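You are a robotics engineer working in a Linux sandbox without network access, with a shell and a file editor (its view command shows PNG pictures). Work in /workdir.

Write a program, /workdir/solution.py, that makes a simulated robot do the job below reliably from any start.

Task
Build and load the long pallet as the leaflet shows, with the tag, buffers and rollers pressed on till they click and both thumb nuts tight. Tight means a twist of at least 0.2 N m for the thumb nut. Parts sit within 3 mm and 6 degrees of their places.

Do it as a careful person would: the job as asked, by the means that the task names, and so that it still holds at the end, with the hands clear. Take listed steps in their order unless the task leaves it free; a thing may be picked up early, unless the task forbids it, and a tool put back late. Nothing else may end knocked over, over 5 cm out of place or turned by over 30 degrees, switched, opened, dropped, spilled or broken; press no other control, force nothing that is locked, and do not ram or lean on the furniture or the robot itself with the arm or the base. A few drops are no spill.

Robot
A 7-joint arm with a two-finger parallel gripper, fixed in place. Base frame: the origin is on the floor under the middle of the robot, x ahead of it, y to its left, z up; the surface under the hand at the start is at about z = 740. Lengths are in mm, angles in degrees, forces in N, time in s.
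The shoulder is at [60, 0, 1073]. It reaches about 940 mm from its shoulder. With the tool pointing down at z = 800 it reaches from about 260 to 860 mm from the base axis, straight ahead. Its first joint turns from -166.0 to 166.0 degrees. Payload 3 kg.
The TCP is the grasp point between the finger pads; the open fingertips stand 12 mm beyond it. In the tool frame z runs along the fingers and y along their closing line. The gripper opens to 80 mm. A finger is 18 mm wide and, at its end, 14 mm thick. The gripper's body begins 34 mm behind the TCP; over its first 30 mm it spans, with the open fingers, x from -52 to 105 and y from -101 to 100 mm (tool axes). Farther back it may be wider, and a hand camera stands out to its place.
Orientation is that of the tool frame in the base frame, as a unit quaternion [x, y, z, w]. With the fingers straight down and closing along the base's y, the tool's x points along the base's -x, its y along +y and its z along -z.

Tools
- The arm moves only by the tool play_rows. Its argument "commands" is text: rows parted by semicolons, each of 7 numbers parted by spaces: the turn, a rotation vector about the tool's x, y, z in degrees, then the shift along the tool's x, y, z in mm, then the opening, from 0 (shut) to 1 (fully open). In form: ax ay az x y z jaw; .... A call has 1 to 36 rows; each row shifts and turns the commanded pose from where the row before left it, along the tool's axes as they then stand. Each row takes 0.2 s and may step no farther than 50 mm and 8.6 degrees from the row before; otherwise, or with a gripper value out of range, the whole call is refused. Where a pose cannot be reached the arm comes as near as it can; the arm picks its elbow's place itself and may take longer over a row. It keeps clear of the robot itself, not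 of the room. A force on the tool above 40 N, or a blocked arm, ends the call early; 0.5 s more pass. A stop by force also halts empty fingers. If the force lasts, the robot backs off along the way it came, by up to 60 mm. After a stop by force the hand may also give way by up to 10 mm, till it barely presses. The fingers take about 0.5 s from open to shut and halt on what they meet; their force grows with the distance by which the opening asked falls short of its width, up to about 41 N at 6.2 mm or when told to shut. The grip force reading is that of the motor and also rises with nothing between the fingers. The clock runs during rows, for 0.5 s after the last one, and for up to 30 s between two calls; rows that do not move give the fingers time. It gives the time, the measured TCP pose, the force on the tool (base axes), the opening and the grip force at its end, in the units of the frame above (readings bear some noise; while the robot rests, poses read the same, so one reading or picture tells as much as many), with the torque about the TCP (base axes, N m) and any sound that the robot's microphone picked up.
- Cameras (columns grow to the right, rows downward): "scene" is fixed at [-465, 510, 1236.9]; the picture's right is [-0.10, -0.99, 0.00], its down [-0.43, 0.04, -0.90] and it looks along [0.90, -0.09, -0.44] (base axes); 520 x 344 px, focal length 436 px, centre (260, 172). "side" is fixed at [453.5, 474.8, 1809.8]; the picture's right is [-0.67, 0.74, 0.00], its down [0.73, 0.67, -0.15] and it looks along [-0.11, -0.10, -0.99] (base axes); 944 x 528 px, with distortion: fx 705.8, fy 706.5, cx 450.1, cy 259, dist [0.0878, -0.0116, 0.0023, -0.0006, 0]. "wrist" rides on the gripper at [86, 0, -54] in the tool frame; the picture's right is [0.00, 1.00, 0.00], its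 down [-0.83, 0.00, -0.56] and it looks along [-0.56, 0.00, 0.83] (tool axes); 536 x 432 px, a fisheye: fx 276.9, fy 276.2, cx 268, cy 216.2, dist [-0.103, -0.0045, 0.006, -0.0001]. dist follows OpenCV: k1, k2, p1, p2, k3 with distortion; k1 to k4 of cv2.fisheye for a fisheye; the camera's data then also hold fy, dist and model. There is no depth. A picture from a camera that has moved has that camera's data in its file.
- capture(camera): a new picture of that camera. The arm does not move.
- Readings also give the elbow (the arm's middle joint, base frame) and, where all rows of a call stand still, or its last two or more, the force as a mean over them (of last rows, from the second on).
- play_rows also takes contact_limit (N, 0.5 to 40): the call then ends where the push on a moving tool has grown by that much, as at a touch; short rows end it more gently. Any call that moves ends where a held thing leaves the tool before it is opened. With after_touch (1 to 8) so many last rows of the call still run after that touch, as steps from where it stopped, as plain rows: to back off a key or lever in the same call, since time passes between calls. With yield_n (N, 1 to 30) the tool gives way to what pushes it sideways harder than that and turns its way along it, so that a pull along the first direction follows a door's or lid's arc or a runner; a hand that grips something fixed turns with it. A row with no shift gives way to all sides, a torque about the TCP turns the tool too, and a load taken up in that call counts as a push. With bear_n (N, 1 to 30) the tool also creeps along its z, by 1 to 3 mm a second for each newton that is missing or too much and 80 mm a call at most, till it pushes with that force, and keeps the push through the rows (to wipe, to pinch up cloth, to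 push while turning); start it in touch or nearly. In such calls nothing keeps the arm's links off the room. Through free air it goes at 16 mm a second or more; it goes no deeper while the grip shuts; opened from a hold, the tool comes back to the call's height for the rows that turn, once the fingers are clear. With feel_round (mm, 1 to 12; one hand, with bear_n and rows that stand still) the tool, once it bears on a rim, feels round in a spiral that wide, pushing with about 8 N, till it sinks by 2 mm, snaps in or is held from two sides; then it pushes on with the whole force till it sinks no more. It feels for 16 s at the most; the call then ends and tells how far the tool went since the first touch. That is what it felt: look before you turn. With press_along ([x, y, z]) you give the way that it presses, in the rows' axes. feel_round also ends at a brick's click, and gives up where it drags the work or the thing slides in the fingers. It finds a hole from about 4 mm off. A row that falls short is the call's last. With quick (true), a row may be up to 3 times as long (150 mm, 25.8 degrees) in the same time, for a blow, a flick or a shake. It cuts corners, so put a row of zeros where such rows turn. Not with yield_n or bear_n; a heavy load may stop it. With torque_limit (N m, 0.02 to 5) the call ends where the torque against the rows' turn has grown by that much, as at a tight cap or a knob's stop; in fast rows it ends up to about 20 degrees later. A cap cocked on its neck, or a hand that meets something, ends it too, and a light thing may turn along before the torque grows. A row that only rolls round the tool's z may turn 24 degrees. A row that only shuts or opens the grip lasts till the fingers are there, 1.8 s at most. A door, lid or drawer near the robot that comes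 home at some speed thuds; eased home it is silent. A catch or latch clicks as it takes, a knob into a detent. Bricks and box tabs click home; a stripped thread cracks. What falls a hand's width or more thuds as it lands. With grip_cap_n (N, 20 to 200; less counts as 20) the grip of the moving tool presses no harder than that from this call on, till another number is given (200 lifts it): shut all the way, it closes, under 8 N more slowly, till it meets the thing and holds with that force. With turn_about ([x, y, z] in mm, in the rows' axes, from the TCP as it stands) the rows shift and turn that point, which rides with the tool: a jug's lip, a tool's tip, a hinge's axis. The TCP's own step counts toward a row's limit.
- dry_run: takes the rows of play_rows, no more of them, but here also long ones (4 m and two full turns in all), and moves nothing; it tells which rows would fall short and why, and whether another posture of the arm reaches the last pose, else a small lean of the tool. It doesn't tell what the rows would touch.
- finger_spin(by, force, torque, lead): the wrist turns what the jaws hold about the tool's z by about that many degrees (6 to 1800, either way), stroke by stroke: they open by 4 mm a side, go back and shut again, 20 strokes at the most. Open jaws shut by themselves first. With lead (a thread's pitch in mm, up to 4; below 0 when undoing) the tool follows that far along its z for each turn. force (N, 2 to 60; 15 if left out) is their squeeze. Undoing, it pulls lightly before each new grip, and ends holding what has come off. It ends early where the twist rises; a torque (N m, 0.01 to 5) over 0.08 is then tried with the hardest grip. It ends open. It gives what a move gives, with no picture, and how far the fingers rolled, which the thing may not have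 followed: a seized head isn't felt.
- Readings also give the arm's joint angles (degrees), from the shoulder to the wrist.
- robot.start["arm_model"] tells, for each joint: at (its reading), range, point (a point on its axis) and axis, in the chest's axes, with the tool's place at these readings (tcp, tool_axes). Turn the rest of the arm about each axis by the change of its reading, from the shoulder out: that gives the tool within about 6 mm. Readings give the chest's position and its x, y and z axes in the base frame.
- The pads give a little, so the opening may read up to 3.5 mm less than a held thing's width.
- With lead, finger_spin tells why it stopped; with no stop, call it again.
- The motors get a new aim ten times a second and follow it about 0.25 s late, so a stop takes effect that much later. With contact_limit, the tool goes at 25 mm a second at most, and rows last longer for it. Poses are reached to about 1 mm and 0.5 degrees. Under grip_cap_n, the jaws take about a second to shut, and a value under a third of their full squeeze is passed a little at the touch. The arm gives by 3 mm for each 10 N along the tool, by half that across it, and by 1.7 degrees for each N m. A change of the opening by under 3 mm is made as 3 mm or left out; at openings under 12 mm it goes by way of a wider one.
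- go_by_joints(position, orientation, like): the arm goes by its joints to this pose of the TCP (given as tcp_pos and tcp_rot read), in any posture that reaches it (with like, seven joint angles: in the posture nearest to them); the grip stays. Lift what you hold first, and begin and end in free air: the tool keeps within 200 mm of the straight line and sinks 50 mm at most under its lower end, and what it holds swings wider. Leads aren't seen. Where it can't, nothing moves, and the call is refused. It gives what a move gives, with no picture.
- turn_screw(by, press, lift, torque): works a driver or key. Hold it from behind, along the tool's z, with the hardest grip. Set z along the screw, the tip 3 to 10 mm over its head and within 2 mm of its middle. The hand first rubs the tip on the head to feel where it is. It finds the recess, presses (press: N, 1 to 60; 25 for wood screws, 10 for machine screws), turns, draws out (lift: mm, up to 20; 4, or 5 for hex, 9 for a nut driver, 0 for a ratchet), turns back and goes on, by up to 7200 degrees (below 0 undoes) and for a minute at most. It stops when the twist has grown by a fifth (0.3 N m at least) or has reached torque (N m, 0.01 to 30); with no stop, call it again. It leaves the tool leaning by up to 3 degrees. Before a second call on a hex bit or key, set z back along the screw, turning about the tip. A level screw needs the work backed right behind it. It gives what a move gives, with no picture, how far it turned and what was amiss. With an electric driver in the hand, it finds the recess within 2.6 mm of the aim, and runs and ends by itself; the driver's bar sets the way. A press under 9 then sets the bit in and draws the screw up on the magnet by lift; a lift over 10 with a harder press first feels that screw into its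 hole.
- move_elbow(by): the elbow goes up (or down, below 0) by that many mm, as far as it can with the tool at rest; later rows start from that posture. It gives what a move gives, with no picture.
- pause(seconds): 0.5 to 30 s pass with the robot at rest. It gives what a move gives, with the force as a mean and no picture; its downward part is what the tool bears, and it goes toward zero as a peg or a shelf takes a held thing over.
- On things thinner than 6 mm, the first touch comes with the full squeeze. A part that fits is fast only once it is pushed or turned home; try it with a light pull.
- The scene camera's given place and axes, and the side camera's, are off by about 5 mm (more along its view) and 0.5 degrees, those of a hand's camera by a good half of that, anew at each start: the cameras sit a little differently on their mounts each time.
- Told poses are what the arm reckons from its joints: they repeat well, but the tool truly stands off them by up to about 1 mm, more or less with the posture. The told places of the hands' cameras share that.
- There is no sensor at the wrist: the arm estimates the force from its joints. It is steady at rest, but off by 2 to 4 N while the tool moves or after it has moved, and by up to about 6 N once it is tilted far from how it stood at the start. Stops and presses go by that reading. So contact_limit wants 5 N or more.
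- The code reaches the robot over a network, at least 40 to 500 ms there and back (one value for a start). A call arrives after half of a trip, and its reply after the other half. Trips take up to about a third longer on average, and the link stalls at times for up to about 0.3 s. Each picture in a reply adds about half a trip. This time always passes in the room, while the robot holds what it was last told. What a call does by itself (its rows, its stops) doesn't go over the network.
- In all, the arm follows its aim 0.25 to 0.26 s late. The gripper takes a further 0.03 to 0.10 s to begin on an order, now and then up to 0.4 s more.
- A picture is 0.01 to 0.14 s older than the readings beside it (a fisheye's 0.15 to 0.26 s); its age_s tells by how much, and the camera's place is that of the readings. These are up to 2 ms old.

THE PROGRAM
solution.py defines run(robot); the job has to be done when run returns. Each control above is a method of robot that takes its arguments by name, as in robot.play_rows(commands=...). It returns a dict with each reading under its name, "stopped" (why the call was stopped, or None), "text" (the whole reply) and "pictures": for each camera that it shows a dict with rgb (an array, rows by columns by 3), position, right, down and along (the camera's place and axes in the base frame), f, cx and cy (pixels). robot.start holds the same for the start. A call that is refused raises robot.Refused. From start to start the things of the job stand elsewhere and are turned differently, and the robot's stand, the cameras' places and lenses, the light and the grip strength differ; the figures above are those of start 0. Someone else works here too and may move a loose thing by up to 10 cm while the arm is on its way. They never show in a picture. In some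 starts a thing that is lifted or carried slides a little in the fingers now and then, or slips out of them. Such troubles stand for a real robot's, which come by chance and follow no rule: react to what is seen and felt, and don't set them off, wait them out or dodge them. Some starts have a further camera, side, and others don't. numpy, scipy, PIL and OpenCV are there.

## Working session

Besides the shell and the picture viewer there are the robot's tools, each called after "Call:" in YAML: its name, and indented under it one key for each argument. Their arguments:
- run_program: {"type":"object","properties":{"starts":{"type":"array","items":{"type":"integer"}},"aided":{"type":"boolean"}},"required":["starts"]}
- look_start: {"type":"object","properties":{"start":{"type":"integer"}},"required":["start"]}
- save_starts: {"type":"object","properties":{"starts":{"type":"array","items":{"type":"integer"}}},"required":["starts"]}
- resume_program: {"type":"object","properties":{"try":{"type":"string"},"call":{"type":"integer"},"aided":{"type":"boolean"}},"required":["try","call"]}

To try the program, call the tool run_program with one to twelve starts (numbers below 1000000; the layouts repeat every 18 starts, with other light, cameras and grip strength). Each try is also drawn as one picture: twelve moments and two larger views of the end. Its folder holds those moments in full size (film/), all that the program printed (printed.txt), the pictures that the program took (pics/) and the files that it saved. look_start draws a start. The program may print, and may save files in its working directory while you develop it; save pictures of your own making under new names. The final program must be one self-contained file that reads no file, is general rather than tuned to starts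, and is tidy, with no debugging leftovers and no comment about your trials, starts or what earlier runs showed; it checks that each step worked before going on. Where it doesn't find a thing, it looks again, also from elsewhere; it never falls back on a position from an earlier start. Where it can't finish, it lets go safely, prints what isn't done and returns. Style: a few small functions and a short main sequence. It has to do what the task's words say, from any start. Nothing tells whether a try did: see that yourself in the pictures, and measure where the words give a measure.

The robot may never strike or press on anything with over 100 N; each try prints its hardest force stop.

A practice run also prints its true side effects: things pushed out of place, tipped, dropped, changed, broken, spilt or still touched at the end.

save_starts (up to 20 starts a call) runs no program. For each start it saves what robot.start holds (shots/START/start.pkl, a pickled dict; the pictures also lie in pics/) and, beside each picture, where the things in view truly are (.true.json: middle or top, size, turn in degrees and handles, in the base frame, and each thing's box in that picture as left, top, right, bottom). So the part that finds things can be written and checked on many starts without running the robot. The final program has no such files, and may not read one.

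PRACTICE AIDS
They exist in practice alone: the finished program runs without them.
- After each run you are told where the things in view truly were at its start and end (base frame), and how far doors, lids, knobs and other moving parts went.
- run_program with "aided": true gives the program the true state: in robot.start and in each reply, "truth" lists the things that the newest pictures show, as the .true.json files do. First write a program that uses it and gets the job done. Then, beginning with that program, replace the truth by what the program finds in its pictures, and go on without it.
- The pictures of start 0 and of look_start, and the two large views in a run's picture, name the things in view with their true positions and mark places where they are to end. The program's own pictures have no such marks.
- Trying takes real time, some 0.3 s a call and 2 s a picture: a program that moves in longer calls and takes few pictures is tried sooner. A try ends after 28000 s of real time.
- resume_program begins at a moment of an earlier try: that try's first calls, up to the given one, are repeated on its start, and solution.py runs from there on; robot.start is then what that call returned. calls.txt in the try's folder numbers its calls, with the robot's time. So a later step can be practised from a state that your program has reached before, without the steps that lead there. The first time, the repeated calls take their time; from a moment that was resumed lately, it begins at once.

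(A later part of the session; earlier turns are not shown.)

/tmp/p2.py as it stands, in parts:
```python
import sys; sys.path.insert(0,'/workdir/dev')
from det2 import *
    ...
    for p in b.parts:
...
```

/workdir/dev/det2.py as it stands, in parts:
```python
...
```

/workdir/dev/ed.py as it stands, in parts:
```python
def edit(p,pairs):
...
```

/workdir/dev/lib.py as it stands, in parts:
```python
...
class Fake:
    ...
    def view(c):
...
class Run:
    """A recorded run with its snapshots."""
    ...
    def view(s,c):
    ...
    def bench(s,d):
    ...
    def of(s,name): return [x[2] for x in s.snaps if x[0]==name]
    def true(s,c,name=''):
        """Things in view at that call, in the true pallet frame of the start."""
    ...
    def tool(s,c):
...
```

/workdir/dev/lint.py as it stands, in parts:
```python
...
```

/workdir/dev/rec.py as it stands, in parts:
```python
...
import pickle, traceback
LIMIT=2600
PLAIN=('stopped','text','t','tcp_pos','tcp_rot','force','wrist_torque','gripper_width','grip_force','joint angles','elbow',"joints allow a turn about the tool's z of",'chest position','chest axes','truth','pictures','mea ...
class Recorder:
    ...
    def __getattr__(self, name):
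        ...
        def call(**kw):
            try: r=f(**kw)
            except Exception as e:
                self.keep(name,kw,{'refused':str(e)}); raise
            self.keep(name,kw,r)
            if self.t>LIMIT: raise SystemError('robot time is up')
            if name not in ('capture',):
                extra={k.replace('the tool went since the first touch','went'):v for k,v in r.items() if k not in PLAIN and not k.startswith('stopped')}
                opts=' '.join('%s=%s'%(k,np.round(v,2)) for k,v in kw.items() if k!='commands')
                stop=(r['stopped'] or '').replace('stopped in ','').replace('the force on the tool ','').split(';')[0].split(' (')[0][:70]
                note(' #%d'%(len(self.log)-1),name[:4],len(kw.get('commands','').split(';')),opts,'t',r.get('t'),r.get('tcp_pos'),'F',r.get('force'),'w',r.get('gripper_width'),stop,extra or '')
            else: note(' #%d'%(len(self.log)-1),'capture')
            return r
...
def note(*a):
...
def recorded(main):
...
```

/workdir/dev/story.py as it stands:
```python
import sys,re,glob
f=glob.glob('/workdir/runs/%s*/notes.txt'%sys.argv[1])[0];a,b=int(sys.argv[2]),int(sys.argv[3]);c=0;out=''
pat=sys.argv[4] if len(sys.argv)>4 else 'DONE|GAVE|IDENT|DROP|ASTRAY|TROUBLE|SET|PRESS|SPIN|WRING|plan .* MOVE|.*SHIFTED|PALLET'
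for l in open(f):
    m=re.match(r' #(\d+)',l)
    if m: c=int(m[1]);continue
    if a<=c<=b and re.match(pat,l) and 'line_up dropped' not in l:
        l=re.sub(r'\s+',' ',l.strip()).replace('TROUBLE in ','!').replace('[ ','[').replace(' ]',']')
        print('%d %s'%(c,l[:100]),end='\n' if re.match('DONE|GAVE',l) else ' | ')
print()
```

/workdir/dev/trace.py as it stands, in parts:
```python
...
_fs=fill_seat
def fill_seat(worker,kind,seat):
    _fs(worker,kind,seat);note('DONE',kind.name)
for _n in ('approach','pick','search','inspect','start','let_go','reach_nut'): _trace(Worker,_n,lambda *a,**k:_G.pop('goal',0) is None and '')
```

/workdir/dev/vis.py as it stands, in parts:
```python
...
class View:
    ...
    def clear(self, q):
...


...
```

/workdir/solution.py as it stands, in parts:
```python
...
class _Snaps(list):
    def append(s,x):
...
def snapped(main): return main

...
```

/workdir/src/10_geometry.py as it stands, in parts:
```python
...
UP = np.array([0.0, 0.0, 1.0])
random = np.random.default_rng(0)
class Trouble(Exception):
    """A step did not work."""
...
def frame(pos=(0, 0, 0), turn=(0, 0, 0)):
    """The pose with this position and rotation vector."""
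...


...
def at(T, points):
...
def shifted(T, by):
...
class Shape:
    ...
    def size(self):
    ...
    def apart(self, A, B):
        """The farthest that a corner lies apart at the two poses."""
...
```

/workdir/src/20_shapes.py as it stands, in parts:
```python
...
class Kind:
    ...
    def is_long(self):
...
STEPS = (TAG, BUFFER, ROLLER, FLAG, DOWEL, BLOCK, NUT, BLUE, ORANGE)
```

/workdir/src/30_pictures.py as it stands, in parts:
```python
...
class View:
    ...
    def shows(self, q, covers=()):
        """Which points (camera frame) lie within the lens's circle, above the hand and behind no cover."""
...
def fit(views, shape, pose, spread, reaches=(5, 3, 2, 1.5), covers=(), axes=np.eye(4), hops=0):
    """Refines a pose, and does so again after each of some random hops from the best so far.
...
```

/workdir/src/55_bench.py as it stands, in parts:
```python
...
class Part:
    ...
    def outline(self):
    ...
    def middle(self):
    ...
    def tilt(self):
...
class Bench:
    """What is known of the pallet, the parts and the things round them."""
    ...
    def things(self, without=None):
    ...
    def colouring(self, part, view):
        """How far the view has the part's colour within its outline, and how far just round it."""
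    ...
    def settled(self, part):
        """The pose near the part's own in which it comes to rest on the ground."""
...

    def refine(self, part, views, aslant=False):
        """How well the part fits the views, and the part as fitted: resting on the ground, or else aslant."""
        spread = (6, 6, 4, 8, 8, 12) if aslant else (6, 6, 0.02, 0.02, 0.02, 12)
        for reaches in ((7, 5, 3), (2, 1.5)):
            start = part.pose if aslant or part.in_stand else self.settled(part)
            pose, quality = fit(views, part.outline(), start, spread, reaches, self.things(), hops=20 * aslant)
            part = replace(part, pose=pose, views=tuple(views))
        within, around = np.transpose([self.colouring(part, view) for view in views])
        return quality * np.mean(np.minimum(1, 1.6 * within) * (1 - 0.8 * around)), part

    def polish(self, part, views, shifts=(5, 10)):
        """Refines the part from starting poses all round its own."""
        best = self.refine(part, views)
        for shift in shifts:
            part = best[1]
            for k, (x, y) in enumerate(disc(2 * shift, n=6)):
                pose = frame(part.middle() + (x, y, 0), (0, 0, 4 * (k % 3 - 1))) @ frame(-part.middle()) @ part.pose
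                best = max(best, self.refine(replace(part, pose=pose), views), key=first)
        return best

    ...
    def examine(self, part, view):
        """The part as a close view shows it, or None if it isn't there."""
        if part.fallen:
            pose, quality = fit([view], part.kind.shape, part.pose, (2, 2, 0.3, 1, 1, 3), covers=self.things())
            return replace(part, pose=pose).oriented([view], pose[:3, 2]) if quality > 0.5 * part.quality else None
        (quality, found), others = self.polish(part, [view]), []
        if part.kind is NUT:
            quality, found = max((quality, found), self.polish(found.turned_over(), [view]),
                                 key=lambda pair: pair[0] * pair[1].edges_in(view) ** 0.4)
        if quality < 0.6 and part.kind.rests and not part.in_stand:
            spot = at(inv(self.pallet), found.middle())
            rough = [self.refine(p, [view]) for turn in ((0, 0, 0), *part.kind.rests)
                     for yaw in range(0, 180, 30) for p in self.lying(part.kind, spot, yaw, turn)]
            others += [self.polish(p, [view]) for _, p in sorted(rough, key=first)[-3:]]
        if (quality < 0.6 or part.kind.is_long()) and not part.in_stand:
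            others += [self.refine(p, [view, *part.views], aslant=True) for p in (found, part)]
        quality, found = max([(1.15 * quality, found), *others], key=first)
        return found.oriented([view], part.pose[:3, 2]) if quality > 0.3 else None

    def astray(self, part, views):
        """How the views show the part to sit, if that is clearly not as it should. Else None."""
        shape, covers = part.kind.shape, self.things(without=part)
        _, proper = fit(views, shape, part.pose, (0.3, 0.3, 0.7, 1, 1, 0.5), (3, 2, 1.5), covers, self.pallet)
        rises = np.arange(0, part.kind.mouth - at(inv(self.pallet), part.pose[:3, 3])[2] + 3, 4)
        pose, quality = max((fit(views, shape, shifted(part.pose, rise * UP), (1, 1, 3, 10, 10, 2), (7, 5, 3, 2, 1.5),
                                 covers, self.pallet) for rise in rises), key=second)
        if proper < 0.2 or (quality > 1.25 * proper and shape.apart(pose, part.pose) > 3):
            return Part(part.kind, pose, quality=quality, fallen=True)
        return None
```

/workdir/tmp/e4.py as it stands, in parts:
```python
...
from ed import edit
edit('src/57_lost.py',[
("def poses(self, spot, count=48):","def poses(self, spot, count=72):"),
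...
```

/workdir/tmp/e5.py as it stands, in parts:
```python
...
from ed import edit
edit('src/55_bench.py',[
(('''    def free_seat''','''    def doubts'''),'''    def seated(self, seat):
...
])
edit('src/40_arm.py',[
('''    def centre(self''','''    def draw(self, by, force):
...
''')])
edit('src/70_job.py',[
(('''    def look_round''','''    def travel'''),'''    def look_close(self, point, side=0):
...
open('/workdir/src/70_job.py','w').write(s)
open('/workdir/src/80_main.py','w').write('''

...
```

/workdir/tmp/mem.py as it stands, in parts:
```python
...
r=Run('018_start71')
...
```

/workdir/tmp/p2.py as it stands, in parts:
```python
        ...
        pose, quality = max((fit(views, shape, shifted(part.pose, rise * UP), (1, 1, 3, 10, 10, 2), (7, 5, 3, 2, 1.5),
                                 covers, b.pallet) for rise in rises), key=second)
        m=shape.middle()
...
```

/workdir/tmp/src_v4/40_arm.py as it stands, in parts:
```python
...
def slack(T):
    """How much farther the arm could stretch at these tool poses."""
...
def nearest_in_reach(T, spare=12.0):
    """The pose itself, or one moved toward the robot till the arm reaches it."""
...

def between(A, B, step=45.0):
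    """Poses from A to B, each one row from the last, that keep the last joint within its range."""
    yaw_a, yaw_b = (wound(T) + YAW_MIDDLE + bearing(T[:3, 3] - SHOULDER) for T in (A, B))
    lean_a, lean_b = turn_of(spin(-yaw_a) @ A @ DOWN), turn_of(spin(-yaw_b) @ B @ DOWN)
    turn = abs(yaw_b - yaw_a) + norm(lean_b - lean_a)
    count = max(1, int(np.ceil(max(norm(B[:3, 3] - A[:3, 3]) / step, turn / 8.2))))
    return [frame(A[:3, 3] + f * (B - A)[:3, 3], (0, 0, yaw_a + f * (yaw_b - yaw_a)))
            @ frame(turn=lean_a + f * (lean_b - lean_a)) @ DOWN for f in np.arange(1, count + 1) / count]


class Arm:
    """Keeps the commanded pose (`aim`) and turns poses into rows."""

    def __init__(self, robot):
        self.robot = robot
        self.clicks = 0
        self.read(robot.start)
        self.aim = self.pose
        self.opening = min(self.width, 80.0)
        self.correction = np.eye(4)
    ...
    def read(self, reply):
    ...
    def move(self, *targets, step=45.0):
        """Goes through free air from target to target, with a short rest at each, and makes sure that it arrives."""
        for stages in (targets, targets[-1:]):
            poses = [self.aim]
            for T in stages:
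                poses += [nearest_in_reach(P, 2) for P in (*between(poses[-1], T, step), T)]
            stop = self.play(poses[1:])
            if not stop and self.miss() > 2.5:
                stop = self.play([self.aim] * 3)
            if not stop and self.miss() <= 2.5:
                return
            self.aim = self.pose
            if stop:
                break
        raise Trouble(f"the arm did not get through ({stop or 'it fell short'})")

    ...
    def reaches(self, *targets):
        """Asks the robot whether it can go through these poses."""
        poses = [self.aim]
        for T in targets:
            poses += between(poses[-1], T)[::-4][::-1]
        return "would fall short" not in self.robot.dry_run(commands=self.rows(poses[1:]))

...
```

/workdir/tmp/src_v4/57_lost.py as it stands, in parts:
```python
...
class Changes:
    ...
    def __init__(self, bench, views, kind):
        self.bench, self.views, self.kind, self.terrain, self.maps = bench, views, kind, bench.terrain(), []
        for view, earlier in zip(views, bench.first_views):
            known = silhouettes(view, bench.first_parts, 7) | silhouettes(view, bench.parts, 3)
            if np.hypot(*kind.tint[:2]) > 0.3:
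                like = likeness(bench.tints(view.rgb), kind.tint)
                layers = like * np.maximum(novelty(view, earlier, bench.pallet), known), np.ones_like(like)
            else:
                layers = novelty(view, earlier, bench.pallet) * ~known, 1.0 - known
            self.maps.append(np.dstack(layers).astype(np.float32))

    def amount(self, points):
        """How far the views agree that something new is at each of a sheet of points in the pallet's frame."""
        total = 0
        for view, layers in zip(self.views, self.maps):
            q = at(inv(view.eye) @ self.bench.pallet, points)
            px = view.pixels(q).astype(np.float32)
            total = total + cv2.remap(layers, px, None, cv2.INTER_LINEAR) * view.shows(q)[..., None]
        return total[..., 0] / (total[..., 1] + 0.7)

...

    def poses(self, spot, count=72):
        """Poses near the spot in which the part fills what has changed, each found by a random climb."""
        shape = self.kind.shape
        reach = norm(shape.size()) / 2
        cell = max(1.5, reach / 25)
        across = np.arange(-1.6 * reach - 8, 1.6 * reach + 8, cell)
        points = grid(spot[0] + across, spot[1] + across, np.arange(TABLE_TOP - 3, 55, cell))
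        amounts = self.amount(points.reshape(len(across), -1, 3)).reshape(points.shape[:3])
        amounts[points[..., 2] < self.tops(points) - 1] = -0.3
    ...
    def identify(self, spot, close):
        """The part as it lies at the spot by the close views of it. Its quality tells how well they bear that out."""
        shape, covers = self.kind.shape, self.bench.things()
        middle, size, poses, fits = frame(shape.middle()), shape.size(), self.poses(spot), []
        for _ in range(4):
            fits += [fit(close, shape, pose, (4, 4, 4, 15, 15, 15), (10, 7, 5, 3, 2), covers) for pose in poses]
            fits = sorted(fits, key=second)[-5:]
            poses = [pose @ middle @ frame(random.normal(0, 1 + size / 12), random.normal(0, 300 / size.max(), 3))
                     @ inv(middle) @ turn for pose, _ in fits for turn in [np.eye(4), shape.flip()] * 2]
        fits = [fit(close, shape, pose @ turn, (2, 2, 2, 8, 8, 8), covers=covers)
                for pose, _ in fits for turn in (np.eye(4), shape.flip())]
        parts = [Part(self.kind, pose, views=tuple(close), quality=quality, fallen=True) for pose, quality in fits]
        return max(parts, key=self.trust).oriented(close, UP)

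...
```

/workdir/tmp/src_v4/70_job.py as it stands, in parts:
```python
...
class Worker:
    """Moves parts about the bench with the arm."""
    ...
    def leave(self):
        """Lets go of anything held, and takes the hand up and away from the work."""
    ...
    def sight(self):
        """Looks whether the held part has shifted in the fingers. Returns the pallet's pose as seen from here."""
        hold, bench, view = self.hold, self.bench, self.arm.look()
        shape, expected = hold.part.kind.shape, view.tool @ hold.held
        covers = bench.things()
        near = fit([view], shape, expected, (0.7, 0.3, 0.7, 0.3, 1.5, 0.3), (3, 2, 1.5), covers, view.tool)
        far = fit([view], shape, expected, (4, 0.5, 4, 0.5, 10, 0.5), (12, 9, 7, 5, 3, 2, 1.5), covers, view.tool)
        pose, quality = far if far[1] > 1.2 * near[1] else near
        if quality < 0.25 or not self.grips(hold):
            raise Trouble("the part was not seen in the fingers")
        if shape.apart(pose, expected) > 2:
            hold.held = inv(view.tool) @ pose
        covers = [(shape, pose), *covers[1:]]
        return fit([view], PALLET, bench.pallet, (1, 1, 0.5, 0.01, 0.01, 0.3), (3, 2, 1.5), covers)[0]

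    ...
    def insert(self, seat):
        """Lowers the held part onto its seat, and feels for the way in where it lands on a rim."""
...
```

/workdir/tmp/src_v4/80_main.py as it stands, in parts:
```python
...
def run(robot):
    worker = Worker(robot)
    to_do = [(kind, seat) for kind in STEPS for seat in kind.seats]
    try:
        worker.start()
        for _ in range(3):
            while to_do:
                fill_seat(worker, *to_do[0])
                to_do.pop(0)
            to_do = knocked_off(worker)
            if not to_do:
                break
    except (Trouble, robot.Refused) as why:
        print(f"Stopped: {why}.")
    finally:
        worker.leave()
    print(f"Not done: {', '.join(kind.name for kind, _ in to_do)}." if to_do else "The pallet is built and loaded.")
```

View /workdir/tmp/a.png

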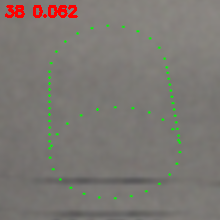

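```bash
cd /workdir && python3 - <<'E'
import sys; sys.path.insert(0,'dev')
from ed import edit
edit('src/55_bench.py',[
(('    def refine(self, part, views, aslant=False):','    def polish('),
'''    def rated(self, part, quality, views):
        """The quality of the part's edges in these views, lessened where its colour doesn't suit, and the part."""
        within, around = np.transpose([self.colouring(part, view) for view in views])
        return quality * np.mean(np.minimum(1, 1.6 * within) * (1 - 0.8 * around)), part

    def refine(self, part, views):
        """How well the part fits the views as it rests on the ground, and the part as fitted."""
        for reaches in ((7, 5, 3), (2, 1.5)):
            start = part.pose if part.in_stand else self.settled(part)
            pose, quality = fit(views, part.outline(), start, (6, 6, 0.02, 0.02, 0.02, 12), reaches, self.things())
            part = replace(part, pose=pose, views=tuple(views))
        return self.rated(part, quality, views)

    def aslant(self, part, view, earlier):
        """As `refine`, for a part that may lean on something. Earlier views help to tell how."""
        shape, views = part.kind.shape, (view, *earlier[:2])
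        pose, _ = fit(views, shape, part.pose, (6, 6, 4, 8, 8, 12), (7, 5, 3, 2, 1.5), self.things(), hops=30)
        pose, quality = fit([view], shape, pose, [0.2] * 6, (2, 1.5), self.things())
        return self.rated(replace(part, pose=pose, views=views), quality, [view])

'''),
('self.refine(p, [view, *part.views], aslant=True) for p in (found, part)','self.aslant(p, view, part.views) for p in (found, part)')])
E
export OMP_NUM_THREADS=1; (python3 dev/exam.py all 015,019,018 0 > tmp/e0.txt & python3 dev/exam.py all 015,019,018 1 > tmp/e1.txt; wait); cat tmp/e0.txt tmp/e1.txt
```

```text
38 36 tag prior err 2 tilt 0 true tilt 0 -> None
74 125 flag prior err 3 tilt 89 true tilt 90 -> [-0.5 -1.7  2.2] tilt 90
76 463 thumb nut prior err 2 tilt 89 true tilt 90 -> [-1.8 -1.7  1.2] tilt 90
116 examined 275s
40 34 tag prior err 2 tilt 0 true tilt 0 -> [1.2 1.3 2.1] tilt 0
66 180 buffer prior err 4 tilt 159 true tilt 0 -> [ 0.4 -0.5  1.1] tilt 180
131 examined 325s
```

```bash
cd /workdir && cat > dev/sights.py <<'E'
import sys; sys.path.insert(0,'/workdir/dev')
from lib import *
rows={}
for f in sorted(glob.glob('/workdir/runs/01[89]_*'))[int(sys.argv[1])::2]:
  try: R=Run(os.path.basename(f))
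  except Exception: continue
  for d in R.of('sight'):
    if d['after']>900: continue
    kind=STEPS[d['part']['kind']]
    cs=[k for k in R.looks if k>d['after']]
    if not cs: continue
    c=min(cs);v=R.view(c);exp=v.tool@d['held'];m=kind.shape.middle()
    tr=[t for t in R.true(c,kind.name.split()[-1]) if norm(at(exp,m)-t['centre'])<15]
    if not tr: continue
    t=tr[0]
    b=Bench.__new__(Bench);b.pallet=d['pallet'];b.parts=[R.part({**p,'views':[]}) for p in d['parts']];cv=b.things();sh=kind.shape
    near = fit([v], sh, exp, (0.7, 0.3, 0.7, 0.3, 1.5, 0.3), (3, 2, 1.5), cv, v.tool)
    far = fit([v], sh, exp, (4, 0.5, 4, 0.5, 10, 0.5), (12, 9, 7, 5, 3, 2, 1.5), cv, v.tool)
    hop = fit([v], sh, exp, (4, 0.5, 4, 3, 10, 1), (9, 7, 5, 3, 2, 1.5), cv, v.tool,hops=30)
    def s(x):
        p,q=x;return '%.2f %s t%d a%.1f'%(q,(v.tool[:3,:3].T@(at(p,m)-t['centre'])).round(1),Part(kind,p).tilt(),sh.apart(p,exp))
    e=norm(at(exp,m)-t['centre'])
    flag=e>2.2 or any(x[1]>1.2*near[1] and sh.apart(x[0],exp)>2 for x in (far,hop))
    rows.setdefault(kind.name,[]).append('%s %d true t%d exp %s | near %.2f | far %s | hop %s'%(R.name[-2:],c,t['tilt'],s((exp,0))[5:-5],near[1],s(far),s(hop)) if flag else None)
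  R._v.clear()
for k in rows:
    print(k,len(rows[k]));print(''.join('  '+r+'\n' for r in rows[k] if r),end='')
E
export OMP_NUM_THREADS=1; (python3 dev/sights.py 0 > tmp/e0.txt & python3 dev/sights.py 1 > tmp/e1.txt; wait); cat tmp/e0.txt tmp/e1.txt
```

```text
tag 6
buffer 17
roller 21
  76 105 true t0 exp [ 1.3  0.3 -2.7] t0 | near 0.79 | far 0.78 [ 1.3  0.4 -1.8] t0 a1.1 | hop 0.80 [ 1.3  0.4 -1.8] t0 a1.0
flag 6
  74 131 true t0 exp [ 0.1  0.6 -2.6] t0 | near 0.72 | far 0.77 [-0.4  1.  -2.4] t1 a1.2 | hop 0.91 [-1.3  0.8  0.5] t12 a7.6
dowel 16
  74 216 true t0 exp [-1.1  0.6 -2.2] t0 | near 0.68 | far 0.62 [-1.5  1.  -1.7] t0 a0.8 | hop 0.63 [-1.5  1.  -1.8] t0 a0.7
  76 194 true t0 exp [ 0.9 -0.3 -1.5] t0 | near 0.58 | far 0.71 [-2.   0.1 -0.1] t0 a3.5 | hop 0.72 [-2.2  0.1  0.1] t0 a3.8
  76 207 true t6 exp [-3.3 -0.1  3.4] t0 | near 0.57 | far 0.65 [-2.   0.   0.4] t6 a4.8 | hop 0.65 [-2.   0.   0.4] t6 a4.8
  76 218 true t13 exp [-3.6  0.4  3.8] t0 | near 0.35 | far 0.66 [-0.8  0.4 -0.2] t13 a8.6 | hop 0.67 [ 0.1  0.4 -0.6] t14 a9.7
  82 275 true t1 exp [ 0.2 -0.4 -1.3] t0 | near 0.43 | far 0.62 [-2.3  0.2  0.8] t0 a3.4 | hop 0.62 [-1.5 -0.1 -0. ] t1 a2.3
  82 277 true t1 exp [-2.4  0.7  0.5] t0 | near 0.59 | far 0.60 [-3.6  0.8  1.2] t1 a1.8 | hop 0.60 [-3.4  0.8  1.1] t1 a1.6
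nest block 10
thumb nut 11
  72 371 true t180 exp [-0.5  0.4  4.4] t0 | near 0.56 | far 0.58 [-0.1  0.7  3.5] t0 a1.1 | hop 0.58 [-0.1  0.7  3.5] t0 a1.1
blue strip 5
  76 605 true t1 exp [-0.   0.2 -3.6] t0 | near 0.49 | far 0.79 [-0.1  0.4 -1.4] t0 a2.9 | hop 0.79 [-0.   0.4 -1.4] t0 a3.0
orange strip 5
tag 7
  66 87 true t1 exp [-1.6 -0.4 -1. ] t0 | near 0.55 | far 0.64 [-3.2 -0.1 -0.2] t2 a2.6 | hop 0.68 [-3.2  0.  -0.2] t2 a2.5
  71 87 true t3 exp [ 0.6 -1.2  0.4] t0 | near 0.57 | far 0.67 [-1.5 -1.   0.5] t3 a2.9 | hop 0.70 [-1.2 -0.9  0.3] t3 a2.7
  81 46 true t0 exp [ 1.4 -0.  -0.4] t0 | near 0.57 | far 0.74 [-1.8  0.1  0.7] t0 a3.4 | hop 0.75 [-1.7  0.1  0.6] t0 a3.3
buffer 12
roller 24
  71 152 true t0 exp [ 1.9  1.  -1.1] t0 | near 0.81 | far 0.81 [ 1.3  1.2 -1.4] t0 a0.8 | hop 0.83 [ 1.3  1.2 -1.3] t0 a0.8
flag 7
  71 281 true t0 exp [ 1.9 -0.2 -1.4] t0 | near 0.50 | far 0.59 [ 0.6 -0.  -1.7] t3 a2.6 | hop 0.60 [ 0.5  0.2 -1.6] t3 a2.7
dowel 16
  71 381 true t1 exp [-0.4 -1.8 -1.9] t0 | near 0.42 | far 0.44 [ 0.3 -1.7 -2.7] t1 a1.4 | hop 0.49 [-1.3 -1.5 -1.4] t0 a1.2
  75 146 true t173 exp [2.7 0.2 3.3] t0 | near 0.46 | far 0.58 [2.7 0.1 0.5] t2 a3.6 | hop 0.76 [-1.2  0.1 -0.1] t1 a5.3
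  75 148 true t170 exp [2.9 0.3 0.3] t0 | near 0.45 | far 0.45 [ 6.4  0.2 -2.9] t2 a5.4 | hop 0.77 [-1.2  0.8  0. ] t5 a5.5
nest block 12
thumb nut 12
blue strip 5
  77 419 true t9 exp [-0.8  0.3  3.1] t0 | near 0.43 | far 0.39 [-0.1 -0.3  1.3] t2 a3.7 | hop 0.66 [ 0.5  0.7 -0.9] t8 a7.5
orange strip 5
```

```bash
cd /workdir && sed -i 's/hop = fit(\[v\], sh, exp, (4, 0.5, 4, 3, 10, 1), (9, 7, 5, 3, 2, 1.5), cv, v.tool,hops=30)/hop = fit([v], sh, exp, (4, 0.5, 4, 3 if kind.is_long() else .5, 10, .5), (12, 9, 7, 5, 3, 2, 1.5), cv, v.tool,hops=25)/' dev/sights.py && export OMP_NUM_THREADS=1; (python3 dev/sights.py 0 > tmp/e0.txt & python3 dev/sights.py 1 > tmp/e1.txt; wait); cat tmp/e0.txt tmp/e1.txt | grep -E "^[a-z]|^  (74|75|77|76 605)" | cut -c1-150
sed -i 's/covers, b.pallet) for rise in rises), key=second)/covers, b.pallet, hops=10*part.kind.is_long()) for rise in rises), key=second)/' tmp/p2.py; python3 tmp/p2.py 019_start{72,76,77,78,81,82,85,86,88} 015_start{36,37,40,41,42,43,45,50,51} 018_start{66,71} > tmp/p2.txt;  awk '/^(strip|block)/{p=1;print} /^(b nut|flag|dowel|tag|oller|uffer)/{p=0} p&&$8>1.9' tmp/p2.txt
```

```text
tag 6
buffer 17
roller 21
flag 6
  74 131 true t0 exp [ 0.1  0.6 -2.6] t0 | near 0.72 | far 0.77 [-0.4  1.  -2.4] t1 a1.2 | hop 0.84 [-1.4  0.9  0.6] t12 a7.7
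dowel 16
  74 216 true t0 exp [-1.1  0.6 -2.2] t0 | near 0.68 | far 0.62 [-1.5  1.  -1.7] t0 a0.8 | hop 0.63 [-1.5  1.  -1.7] t0 a0.8
nest block 10
thumb nut 11
blue strip 5
  76 605 true t1 exp [-0.   0.2 -3.6] t0 | near 0.49 | far 0.79 [-0.1  0.4 -1.4] t0 a2.9 | hop 0.79 [-0.   0.4 -1.4] t0 a3.0
orange strip 5
tag 7
buffer 12
roller 24
flag 7
dowel 16
  75 146 true t173 exp [2.7 0.2 3.3] t0 | near 0.46 | far 0.58 [2.7 0.1 0.5] t2 a3.6 | hop 0.58 [2.7 0.1 0.5] t2 a3.6
  75 148 true t170 exp [2.9 0.3 0.3] t0 | near 0.45 | far 0.45 [ 6.4  0.2 -2.9] t2 a5.4 | hop 0.56 [ 4.5  0.1 -0.6] t1 a2.4
nest block 12
thumb nut 12
blue strip 5
  77 419 true t9 exp [-0.8  0.3  3.1] t0 | near 0.43 | far 0.39 [-0.1 -0.3  1.3] t2 a3.7 | hop 0.65 [ 0.5  0.6 -0.9] t8 a7.4
orange strip 5
block
42 #248 proper 0.59 free 0.62 apart 2.0 d [-1.2  0.6  0.4] turn [-0.  -0.8 -0.2]
strip
77 #425 proper 0.49 free 0.64 apart 7.4 d [ 0.9 -1.4  2.8] turn [-5.8 -3.1 -0.9]
77 #453 proper 0.49 free 0.67 apart 4.8 d [ 0.8 -0.2  2.1] turn [ 0.  -3.1 -0.6]
```

```bash
cd /workdir && python3 - <<'E'
import sys; sys.path.insert(0,'dev')
from ed import edit
edit('src/55_bench.py',[
(('        shape, covers = part.kind.shape, self.things(without=part)\n        _, proper','            return Part(part.kind, pose, quality=quality, fallen=True)'),
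'''        shape, covers, long = part.kind.shape, self.things(without=part), part.kind.is_long()
        _, proper = fit(views, shape, part.pose, (0.3, 0.3, 0.7, 1, 1, 0.5), (3, 2, 1.5), covers, self.pallet)
        rises = np.arange(0, part.kind.mouth - at(inv(self.pallet), part.pose[:3, 3])[2] + 3, 4)
        pose, quality = max((fit(views, shape, shifted(part.pose, rise * UP), (1, 1, 3, 10, 10, 2), (7, 5, 3, 2, 1.5),
                                 covers, self.pallet, hops=10 * long) for rise in rises), key=second)
        if proper < 0.2 or (quality > (1.1 if long else 1.25) * proper and shape.apart(pose, part.pose) > 3):
''')])
edit('src/70_job.py',[
('''        covers = bench.things()
        near =''','''        covers, long = bench.things(), hold.part.kind.is_long()
        near ='''),
('''        far = fit([view], shape, expected, (4, 0.5, 4, 0.5, 10, 0.5), (12, 9, 7, 5, 3, 2, 1.5), covers, view.tool)
''','''        far = fit([view], shape, expected, (4, 0.5, 4, 3 if long else 0.5, 10, 0.5), (12, 9, 7, 5, 3, 2, 1.5), covers,
                  view.tool, hops=25 * long)
''')])
E
sed -n '/#255 /,/#269 /p' runs/019_start86/notes.txt | cut -c1-250;  sed -n '/#343 /,/#362 /p' runs/019_start86/notes.txt | cut -c1-250
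```

```text
 #255 play 2  t 465.5 [507.6, 623.5, 813.5] F [-1.1, -0.2, -1.8] w 37.4  
 #256 play 2  t 466.8 [507.5, 623.5, 813.8] F [-1.1, -0.2, -1.7] w 37.4  
lined [-0.1 -0.3 27.4] lean 14
 #257 play 22 contact_limit=6 t 472.1 [507.4, 623.2, 786.6] F [-0.9, 0.9, 0.8] w 37.4 row 22: changed by as much as was asked 
I nest block push6 [ 0.1 -0.   0.2]
 #258 play 2  t 473.6 [507.4, 623.2, 786.6] F [-1.2, 1.1, 0.9] w 43.4  
 #259 play 4  t 475.2 [507.7, 622.6, 821.2] F [-1.2, 0.8, 0.7] w 43.4  
 #260 capture
 #261 play 14  t 479.6 [493.9, 622.2, 835.9] F [0.5, 0.8, -0.1] w 79.4  
 #262 capture
sits nest block
DONE nest block
 #263 dry_ 8  t None None F None w None  {'would fall short': 'row 2, 3, 4, 5, 6 (row 2: the arm is stretched; short by 18.0 mm and 13.0 degrees; another posture of the arm reaches the last pose)'}
 #264 dry_ 8  t None None F None w None  {'would fall short': 'row 2, 3, 4, 5, 6 (row 2: the arm is stretched; short by 23.0 mm and 16.0 degrees; another posture of the arm reaches the last pose)'}
NOWAY nest block at [-249.8   65.2   -9.2]
 #265 play 12  t 485.5 [311.8, 749.9, 811.9] F [0.5, 2.3, 1.9] w 79.4  
 #266 capture
examined [-0.01  0.72 -0.  ] tilt 0
 #267 dry_ 6  t None None F None w None  {'would fall short': 'row 1, 2, 3, 4 (row 1: the arm is stretched; short by 8.0 mm and 8.0 degrees; another posture of the arm reaches the last pose)'}
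NOWAY nest block at [-250.3   65.7   -9.2]
TROUBLE in approach there was no room to grip it
 #268 play 4  t 494.8 [311.7, 749.4, 846.6] F [0.8, 1.4, 1.3] w 79.4  
recovered
 #269 play 15  t 498.8 [682.5, 284.9, 937.5] F [0.2, -0.2, 1.4] w 79.4  
 #343 play 6  t 714.9 [476.4, 672.6, 936.7] F [0.2, 1.1, 2.2] w 79.4  
 #344 capture
 #345 play 7  t 717.8 [661.9, 492.0, 936.8] F [-0.2, -0.5, 1.0] w 79.4  
 #346 capture
STOCK thu(335,-4)0.80 ora(-292,-193)0.63 blu(-176,-154)0.51 thu(313,99)0.76 nes(-250,65)0.55
 #347 dry_ 8  t None None F None w None  {'every row is in reach': ''}
plan nest block MOVE cost 7.8 lean 44 wound 110 open 47 at [-250.    65.6   -9.2] tilt 0
 #348 play 29  t 729.0 [348.7, 830.2, 809.7] F [1.4, 0.5, 2.6] w 47.5  
 #349 capture
examined [-0.41 -0.2   0.  ] tilt 0
 #350 dry_ 2  t None None F None w None  {'every row is in reach': ''}
plan nest block MOVE cost 6.7 lean 44 wound 110 open 47 at [-250.2   65.2   -9.2] tilt 0
 #351 play 2  t 732.7 [348.3, 830.0, 799.7] F [0.6, 0.8, 3.2] w 47.5  
 #352 play 2  t 733.9 [348.5, 830.0, 799.9] F [0.5, 0.8, 3.1] w 47.5  
 #353 play 5 contact_limit=8 t 735.9 [348.5, 830.5, 777.1] F [1.2, -0.5, 2.3] w 47.5  
 #354 play 6 contact_limit=6 t 738.0 [349.2, 830.4, 775.4] F [1.5, -0.8, 3.3] w 47.5 row 6: changed by as much as was asked 
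 #355 play 2  t 739.4 [349.1, 830.4, 776.1] F [1.6, -0.8, 2.5] w 47.5  
 #356 play 2  t 745.5 [349.1, 830.4, 776.2] F [1.8, -1.0, 2.2] w 63.8  
 #357 play 6  t 747.6 [349.1, 829.9, 800.5] F [0.2, 0.4, 1.5] w 63.8  
 #358 play 10  t 754.4 [267.4, 734.5, 787.4] F [-0.6, 0.3, 2.1] w 63.8  
 #359 play 9 contact_limit=6 t 756.9 [267.7, 734.7, 776.3] F [0.4, -0.7, 5.3] w 63.8 row 8: changed by as much as was asked 
 #360 play 2  t 758.5 [267.7, 734.7, 776.3] F [0.2, 0.1, 4.9] w 57.6  
 #361 play 4  t 760.3 [267.6, 734.6, 811.3] F [-0.7, 0.2, 4.4] w 57.6  
SET DOWN at [-240.   -60.    -9.1]
 #362 dry_ 7  t None None F None w None  {'every row is in reach': ''}
```

```bash
cd /workdir && python3 - <<'E'
import sys; sys.path.insert(0,'dev')
from ed import edit
edit('src/40_arm.py',[
('''class Arm:
''','''def route(A, B, step=45.0):
    """As `between`, but bent toward the robot where the arm would have to stretch farther than at either end."""
    poses, spare = [A], np.clip(min(slack(A), slack(B)) - 0.1, 2, 20)
    for P in between(A, B, step):
        poses += between(poses[-1], nearest_in_reach(P, spare), 49, 8.5)
    return poses[1:]


class Arm:
'''),
('def between(A, B, step=45.0):','def between(A, B, step=45.0, turn_step=8.2):'),
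('turn / 8.2','turn / turn_step'),
('''                poses += [nearest_in_reach(P, 2) for P in (*between(poses[-1], T, step), T)]
''','''                poses += route(poses[-1], T, step)
                poses.append(poses[-1])
'''),
('poses += between(poses[-1], T)[::-4][::-1]','poses += route(poses[-1], T)[::-3][::-1]'),
])
E
cat dev/tdrag.py; for s in 73 74 75; do echo "== $s"; python3 dev/story.py 019_start$s 0 9999 'DONE|GAVE|IDENT|DROP|ASTRAY|TROUBLE|SET|PRESS|plan .* MOVE|.*SHIFTED|PALLET|NOWAY|DRAG|LAID'; done
```

```text
def _truth(w,kind,near):
    log=w.arm.robot
    r=log.pause(seconds=.5);T=[t for t in r['truth'] if kind.name.split()[-1] in t['name']]
    t=min(T,key=lambda t:norm(near-t['centre']),default=None)
    return t and (t['centre'],t['tilt'],t['yaw'])
def _drag(w,kind):
    p=min([p for p in w.bench.parts if p.kind is kind],key=lambda p:norm(p.middle()-SHOULDER))
    p=w.confirm(p,w.look_close(p.middle()));a=_truth(w,kind,p.middle())
    w.drag(p);w.rise();w.look_close(p.middle());b=_truth(w,kind,p.middle());note('DRAGGED',kind.name,a,b)
    p.pose=shifted(p.pose,(np.array(b[0])-a[0]));return p
def _lay(w,kind):
    hold,_=w.approach(kind,kind.seats[0]);w.pick(hold);w.travel(shifted(w.arm.aim,30*UP))
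    yaw=bearing(w.bench.pallet[:3,3]-SHOULDER)+YAW_MIDDLE
    P=hand_pose(at(w.bench.pallet,(random.uniform(-20,20),0,45)),yaw,40);w.travel(P);w.arm.grip(50);w.hold=None;w.rise();w.search()
_main=run
def _test(robot):
    L=layout_of(robot)
    if L not in (1,2,3): return _main(robot)
    w=Worker(robot);w.start()
    def attempt(f,*a):
        try: f(w,*a)
        except Trouble as e: note('GAVE UP',e);w.recover()
    if L==1:
        for kind in (TAG,BUFFER,ROLLER,NUT,BLUE,BLOCK): attempt(_drag,kind)
    for kind in {1:(),2:(FLAG,DOWEL),3:(DOWEL,FLAG)}[L]:
        attempt(_lay,kind)
        if L==3: 
            attempt(lambda w:(lambda p:note('DRAGGED?',_truth(w,kind,p.middle()),w.drag(p),w.rise(),w.look_close(p.middle()) and 0,_truth(w,kind,p.middle())))([p for p in w.bench.parts if p.kind is kind and p.fallen][0]));w.search()
        attempt(fill_seat,kind,kind.seats[0])
    w.leave()
run=recorded(_test)
== 73
39 DRAG by [0. 36. 0.] | 45 DRAGGED tag ([621.0, 246.0, 758.0], 0, -45.0) ([622.0, 256.0, 758.0], 0, -45.0) | 51 DRAG by [-18. -31. 0.] | 57 DRAGGED buffer ([460.0, 318.0, 757.0], 0, 141.0) ([454.0, 308.0, 757.0], 0, 141.0) | 63 DRAG by [-18. -31. 0.] | 69 DRAGGED roller ([353.0, 390.0, 755.0], 0, 134.0) ([349.0, 383.0, 755.0], 0, 133.0) | 75 DRAG by [18. -31. 0.] | 79 DRAGGED thumb nut ([678.0, 198.0, 748.0], 0, 118.0) ([695.0, 173.0, 748.0], 0, 118.0) | 87 DRAG by [-31. 18. 0.] | 91 DRAGGED blue strip ([188.0, 487.0, 752.0], 9, -26.0) ([166.0, 497.0, 748.0], 0, -26.0) | 100 DRAGGED nest block ([264.0, 674.0, 756.0], 0, -47.0) ([264.0, 674.0, 756.0], 0, -47.0) | 
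== 74
79 IDENT flag at [8.6 -2.2 9.8] tilt 90 trust 0.63 | 80 plan flag MOVE cost 0.9 lean 0 wound 2 open 19 at [8.6 -2.2 9.8] tilt 90 | 83 plan flag MOVE cost 0.0 lean 0 wound 2 open 19 at [7.7 -2.1 9.8] tilt 90 | 92 SET DOWN at [0.7 -105.7 -8.] | 93 plan flag MOVE cost 0.0 lean 0 wound 25 open 19 at [0.7 -105.7 -8.] tilt 90 | 96 plan flag MOVE cost 0.0 lean 0 wound 25 open 19 at [1.1 -106.4 -7.7] tilt 90 | 107 SET DOWN at [39.5 -119.6 -8.1] | 108 plan flag MOVE cost 0.0 lean 0 wound -30 open 19 at [39.5 -119.6 -8.1] tilt 89 | 111 plan flag MOVE cost 0.0 lean 0 wound -30 open 19 at [39.5 -120.1 -7.7] tilt 90 | 122 SET DOWN at [20.2 -120.2 -7.5] | 143 DONE flag
189 IDENT dowel at [13.1 -1.6 4.2] tilt 89 trust 0.59 | 190 plan dowel MOVE cost 1.8 lean 4 wound 1 open 22 at [13.1 -1.6 4.2] tilt 89 | 193 plan dowel MOVE cost 0.9 lean 4 wound 1 open 22 at [13. -1.5 4.1] tilt 89 | 204 SET DOWN at [-19.7 -120. -13.7] | 224 DONE dowel

== 75
79 IDENT dowel at [11.1 -1.5 3.4] tilt 89 trust 0.62 | 83 DRAG by [-18. 31. 0.] | 87 DRAGGED? ([346.0, 529.0, 770.0], 90, 19.0) None None 0 ([339.0, 545.0, 769.0], 90, 19.0) | 123 IDENT dowel at [-6. 5.5 3.5] tilt 89 trust 0.55 | 146 sight pallet [1.48 1.31 0.38] SHIFTED [0.01 -0.08 -2.78] [0.04 -3.02 -0.04] | 157 ASTRAY dowel [1.04 -0.16 1.47] tilt 5 | 174 DONE dowel
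222 IDENT flag at [4.3 -0.9 8.6] tilt 88 trust 0.61 | 226 DRAG by [0. 36. 0.] | 230 DRAGGED? ([342.0, 534.0, 775.0], 90, -81.0) None None 0 ([342.0, 567.0, 775.0], 90, -109.0) | 264 IDENT flag at [-19.1 22.7 9.4] tilt 90 trust 0.69 | 265 plan flag MOVE cost 0.9 lean 0 wound 0 open 19 at [-19.1 22.7 9.4] tilt 90 | 268 plan flag MOVE cost 0.0 lean 0 wound 0 open 19 at [-19.4 22.5 9.3] tilt 89 | 279 SET DOWN at [-0.1 -120.9 -8.1] | 301 DONE flag
```

```bash
cd /workdir && cat dev/drop.py dev/full.py dev/nospin.py dev/layout.py build.sh; cat tmp/q2.py | head -40
```

```text
_DROPPED=set();_RNG={}
_line_up=Worker.line_up
def _dline_up(self,seat):
    kind=self.hold.part.kind;key=(kind.name,seat)
    rng=_RNG.setdefault('r',np.random.default_rng(int(abs(self.bench.pallet[:3,3].sum())*1e4)))
    if key not in _DROPPED:
        _DROPPED.add(key)
        if rng.random()<{'tag':.7,'flag':.7,'roller':.35}.get(kind.name,.5): self.arm.dropping=kind.name
    return _line_up(self,seat)
Worker.line_up=_dline_up
_play=Arm.play
def _dplay(self,poses,**o):
    name=getattr(self,'dropping',None)
    if name and not o and len(poses)>3:
        self.dropping=None;rng=_RNG['r'];poses=poses[:36];n=len(poses)
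        k=int(n-1-rng.integers(1,4) if rng.random()<.6 else rng.integers(n//4,n-1))
        rows=self.rows(poses[:k+3]).split('; ');self.opening=min(80,self.width+12)
        rows=rows[:k]+[r.rsplit(' ',1)[0]+' %.3f'%(self.opening/80) for r in rows[k:]]
        self.read(self.robot.play_rows(commands='; '.join(rows)));self.aim=self.pose
        note('DROP',name,k,'of',n);raise Trouble('dropped')
    return _play(self,poses,**o)
Arm.play=_dplay
_fill=fill_seat
_fit=fit_part
class _GiveUp(Exception): pass
def fit_part(worker,kind,seat):
    _RNG['n']+=1
    if _RNG['n']>7: raise _GiveUp
    return _fit(worker,kind,seat)
def fill_seat(worker,kind,seat):
    _RNG['n']=0
    try: r=_fill(worker,kind,seat);note('DONE',kind.name,_RNG['n']);return r
    except (Trouble,_GiveUp) as e:
        note('GAVE UP',kind.name);print('gave up',kind.name);kind.seats=[s for s in kind.seats if s!=seat]
        worker.leave();return Part(TAG,None)
run=snapped(recorded(run))
def tighten(worker,nut): pass
run=snapped(recorded(run))

_LAY={0: [(99, 564), (187, 680), (211, 442), (279, 689), (410, 245), (490, 251), (643, 115), (682, 350)], 1: [(97, 605), (188, 487), (264, 674), (315, 725), (460, 318), (530, 273), (678, 198), (708, 361)], 2: [(53, 634), (179, 661), (193, 745), (244, 795), (414, 322), (499, 452), (638, 295), (651, 432)], 3: [(-1, 641), (110, 661), (158, 709), (209, 760), (383, 310), (532, 482), (537, 165), (631, 365)], 4: [(180, 732), (181, 591), (228, 780), (279, 831), (470, 326), (511, 248), (587, 564), (694, 402)], 5: [(127, 641), (252, 559), (339, 729), (367, 777), (490, 317), (562, 279), (566, 213), (690, 190)], 6: [(91, 627), (169, 551), (193, 745), (255, 794), (411, 310), (437, 354), (456, 238), (627, 209)], 7: [(-50, 640), (50, 501), (87, 709), (138, 760), (330, 279), (407, 392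), (516, 254), (547, 327)], 8: [(81, 681), (158, 539), (228, 709), (279, 760), (435, 327), (491, 279), (557, 191), (679, 399)], 9: [(211, 690), (288, 543), (330, 689), (385, 795), (431, 441), (530, 418), (712, 200), (754, 405)], 10: [(86, 763), (177, 629), (228, 780), (279, 831), (351, 472), (468, 413), (635, 253), (657, 456)], 11: [(251, 590), (295, 394), (301, 529), (350, 689), (455, 281), (497, 255), (729, 237), (742, 297)], 12: [(223, 521), (251, 590), (299, 639), (350, 689), (517, 282), (558, 237), (670, 300), (714, 101)], 13: [(251, 661), (291, 460), (328, 707), (374, 764), (499, 358), (534, 310), (566, 193), (764, 351)], 14: [(136, 678), (246, 624), (299, 780), (350, 831), (581, 375), (696, 475), (714, 368), (773, 456)], 15: [(177, 623), (272, 549), (334, 674), (385, 725), (519, 339), (593, 149), (617, 271), (774, 301)], 16: [(100, 776), (112, 569), (131, 487), (209, 760), (269, 385), (415, 209), (421, 279), (573, 149)], 17: [(246, 629), (267, 518), (299, 709), (350, 760), (523, 318), (562, 279), (735, 351), (763, 200)]}
def layout_of(robot):
    P=np.array([t['centre'][:2] for t in robot.start['truth'] if any(k in t['name'] for k in ('block','nut','strip','buffer'))])
    return min(_LAY,key=lambda i:norm(P[:,None]-np.array(_LAY[i]),axis=2).min(1).sum())
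#!/bin/bash
cd /workdir
cat src/*.py > solution.py
if [ -n "$1" ]; then cat dev/rec.py "$@" >> solution.py; fi
python3 -m py_compile solution.py
import sys; sys.path.insert(0,'/workdir/dev')
from lib import *
for run in sys.argv[1:]:
  r=Run(run);seen=set()
  for d in r.of('identify')[:int(os.environ.get('N',40))]:
    kind=STEPS[d['kind']];key=(kind.name,*np.round(d['spot']/12))
    if key in seen: continue
    seen.add(key);b=r.bench(d);b.first_views=[r.view(c) for c in d['first']];b.first_parts=[r.part(p) for p in d['first_parts']]
    t=time.time();C=Changes(b,[r.view(c) for c in d['views']],kind);close=[r.view(c) for c in d['close']];p=C.identify(d['spot'],close)
    T=r.true(d['close'][-1],kind.name.split()[-1]);e,tt=min([(norm(p.middle()-t['centre']),t['tilt']) for t in T],default=(999,0))
    print(d['close'][0],kind.name,'err %.0f tilt %d/%d q %.2f trust %.2f col %s pat %.2f %.2f  %.0fs'%(e,p.tilt(),tt,p.quality,C.trust(p),np.round([b.colouring(p,v)[0] for v in close],2),sum(map(p.patterned,close)),sum(map(p.turned_over().patterned,close)),time.time()-t),flush=True)
```

```bash
cd /workdir && python3 - <<'E'
import sys; sys.path.insert(0,'dev')
from ed import edit
edit('src/57_lost.py',[('def poses(self, spot, count=72):','def poses(self, spot, count=24):'),
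('''        middle, size, poses, fits = frame(shape.middle()), shape.size(), self.poses(spot), []
''','''        middle, size, fits = frame(shape.middle()), shape.size(), []
        poses = np.vstack([self.poses(spot) for _ in range(3)])
'''),
("self.maps.append(np.dstack(layers).astype(np.float32))","self.maps.append((255 * np.dstack(layers)).astype(np.uint8))"),
("cv2.INTER_LINEAR) * view.shows(q)[..., None]","cv2.INTER_LINEAR) * (view.shows(q)[..., None] / 255)"),
])
edit('src/80_main.py',[('''    except (Trouble, robot.Refused) as why:
        print(f"Stopped: {why}.")
    finally:
        worker.leave()
''','''    except Exception as why:
        print(f"Stopped: {why}.")
    worker.leave()
''')])
edit('dev/rec.py',[("raise SystemError('robot time is up')","raise SystemExit('robot time is up')"),('LIMIT=2600','LIMIT=3000')])
E
cat > dev/drop.py <<'E'

_DROPPED=set();_RNG={}
_line_up=Worker.line_up
def _dline_up(self,seat):
    kind=self.hold.part.kind;key=(kind.name,seat)
    rng=_RNG.setdefault('r',np.random.default_rng(int(abs(self.bench.pallet[:3,3].sum())*1e4)))
    if key not in _DROPPED:
        _DROPPED.add(key)
        if rng.random()<{'tag':.4,'flag':.4,'roller':.15,'blue strip':.45,'orange strip':.45}.get(kind.name,.27): self.arm.dropping=kind.name
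    return _line_up(self,seat)
Worker.line_up=_dline_up
_play=Arm.play
def _dplay(self,poses,**o):
    name=getattr(self,'dropping',None)
    if name and not o and len(poses)>3:
        self.dropping=None;rng=_RNG['r'];poses=poses[:36];n=len(poses)
        k=int(n-1-rng.integers(1,4) if rng.random()<.5 else rng.integers(n//4,n-1))
        rows=self.rows(poses[:k+3]).split('; ');self.opening=min(80,self.width+12)
        rows=rows[:k]+[r.rsplit(' ',1)[0]+' %.3f'%(self.opening/80) for r in rows[k:]]
        self.read(self.robot.play_rows(commands='; '.join(rows)));self.aim=self.pose
        note('DROP',name,k,'of',n);raise Trouble('dropped')
    return _play(self,poses,**o)
Arm.play=_dplay
E
cat > dev/nospin.py <<'E'
def tighten(worker,nut): return True
run=snapped(recorded(run))
E
python3 - <<'E'
import sys; sys.path.insert(0,'/workdir/dev')
from ed import edit
edit('dev/trace.py',[("""    _fs(worker,kind,seat);note('DONE',kind.name)""","""    try: _fs(worker,kind,seat);note('DONE',kind.name)
    except Exception as e: note('GAVE UP',kind.name,e);note(traceback.format_exc());raise""")])
E
OMP_NUM_THREADS=1 python3 tmp/mem.py; OMP_NUM_THREADS=1 python3 dev/det2.py 0 5
```

```text
base 81
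bench peak +105 kept +39 rss 181  50.7s
first peak +19 kept +16 rss 197  0.1s
views peak +24 kept +21 rss 218  0.2s
terrain peak +27 kept +16 rss 246  0.1s
changes peak +38 kept +22 rss 258  0.5s
spots peak +36 kept +2 rss 244  0.8s
poses peak +72 kept +0 rss 255  1.6s
identify peak +72 kept +0 rss 261  23.4s
plans peak +60 kept +0 rss 275  0.5s
plans0 peak +61 kept +0 rss 276  3.7s
stock peak +70 kept +0 rss 258  4.0s
start19 25s n=16
start20 26s n=16
start21 24s n=16 | blue strip q0.42 d2 tilt 15/0 (-313,-165)
start22 22s n=16 | dowel q0.57 d56 tilt 0/0 (240,-59)
start23 21s n=16 | blue strip q0.47 d4 tilt 15/11 (-323,-178) | nest block q0.36 d2 tilt 0/0 (-249,87)
```

```bash
cd /workdir && OMP_NUM_THREADS=1 python3 dev/det2.py 5 30; ./build.sh; python3 dev/lint.py
```

```text
start24 21s n=16
start27 21s n=16 | orange strip q0.66 d3 tilt 0/0 (-298,-134) | nest block q0.49 d3 tilt 0/0 (-213,-51)
start28 22s n=16
start31 21s n=16
start32 20s n=16
start0 19s n=16 | thumb nut q0.46 d6 tilt 0/90 (274,114)
start4 21s n=16 | dowel q0.59 d54 tilt 0/0 (239,-56)
start5 21s n=16 | blue strip q0.45 d3 tilt 15/11 (-323,-177) | nest block q0.33 d1 tilt 0/0 (-249,88)
start13 23s n=16
start14 23s n=16
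start16 23s n=16
undefined set()
unused {'run'}
attrs? set()
long []
```

```bash
cd /workdir
./build.sh dev/snap.py dev/trace.py dev/drop.py dev/nospin.py; rm -rf runs/018_*/pics/*_scene.png; df -h /workdir | tail -1; free -m | head -2
```

```text
/dev/vda        252G  6.1G   76G   8% /
               total        used        free      shared  buff/cache   available
Mem:            3984         357        3207          13         658        3626
```

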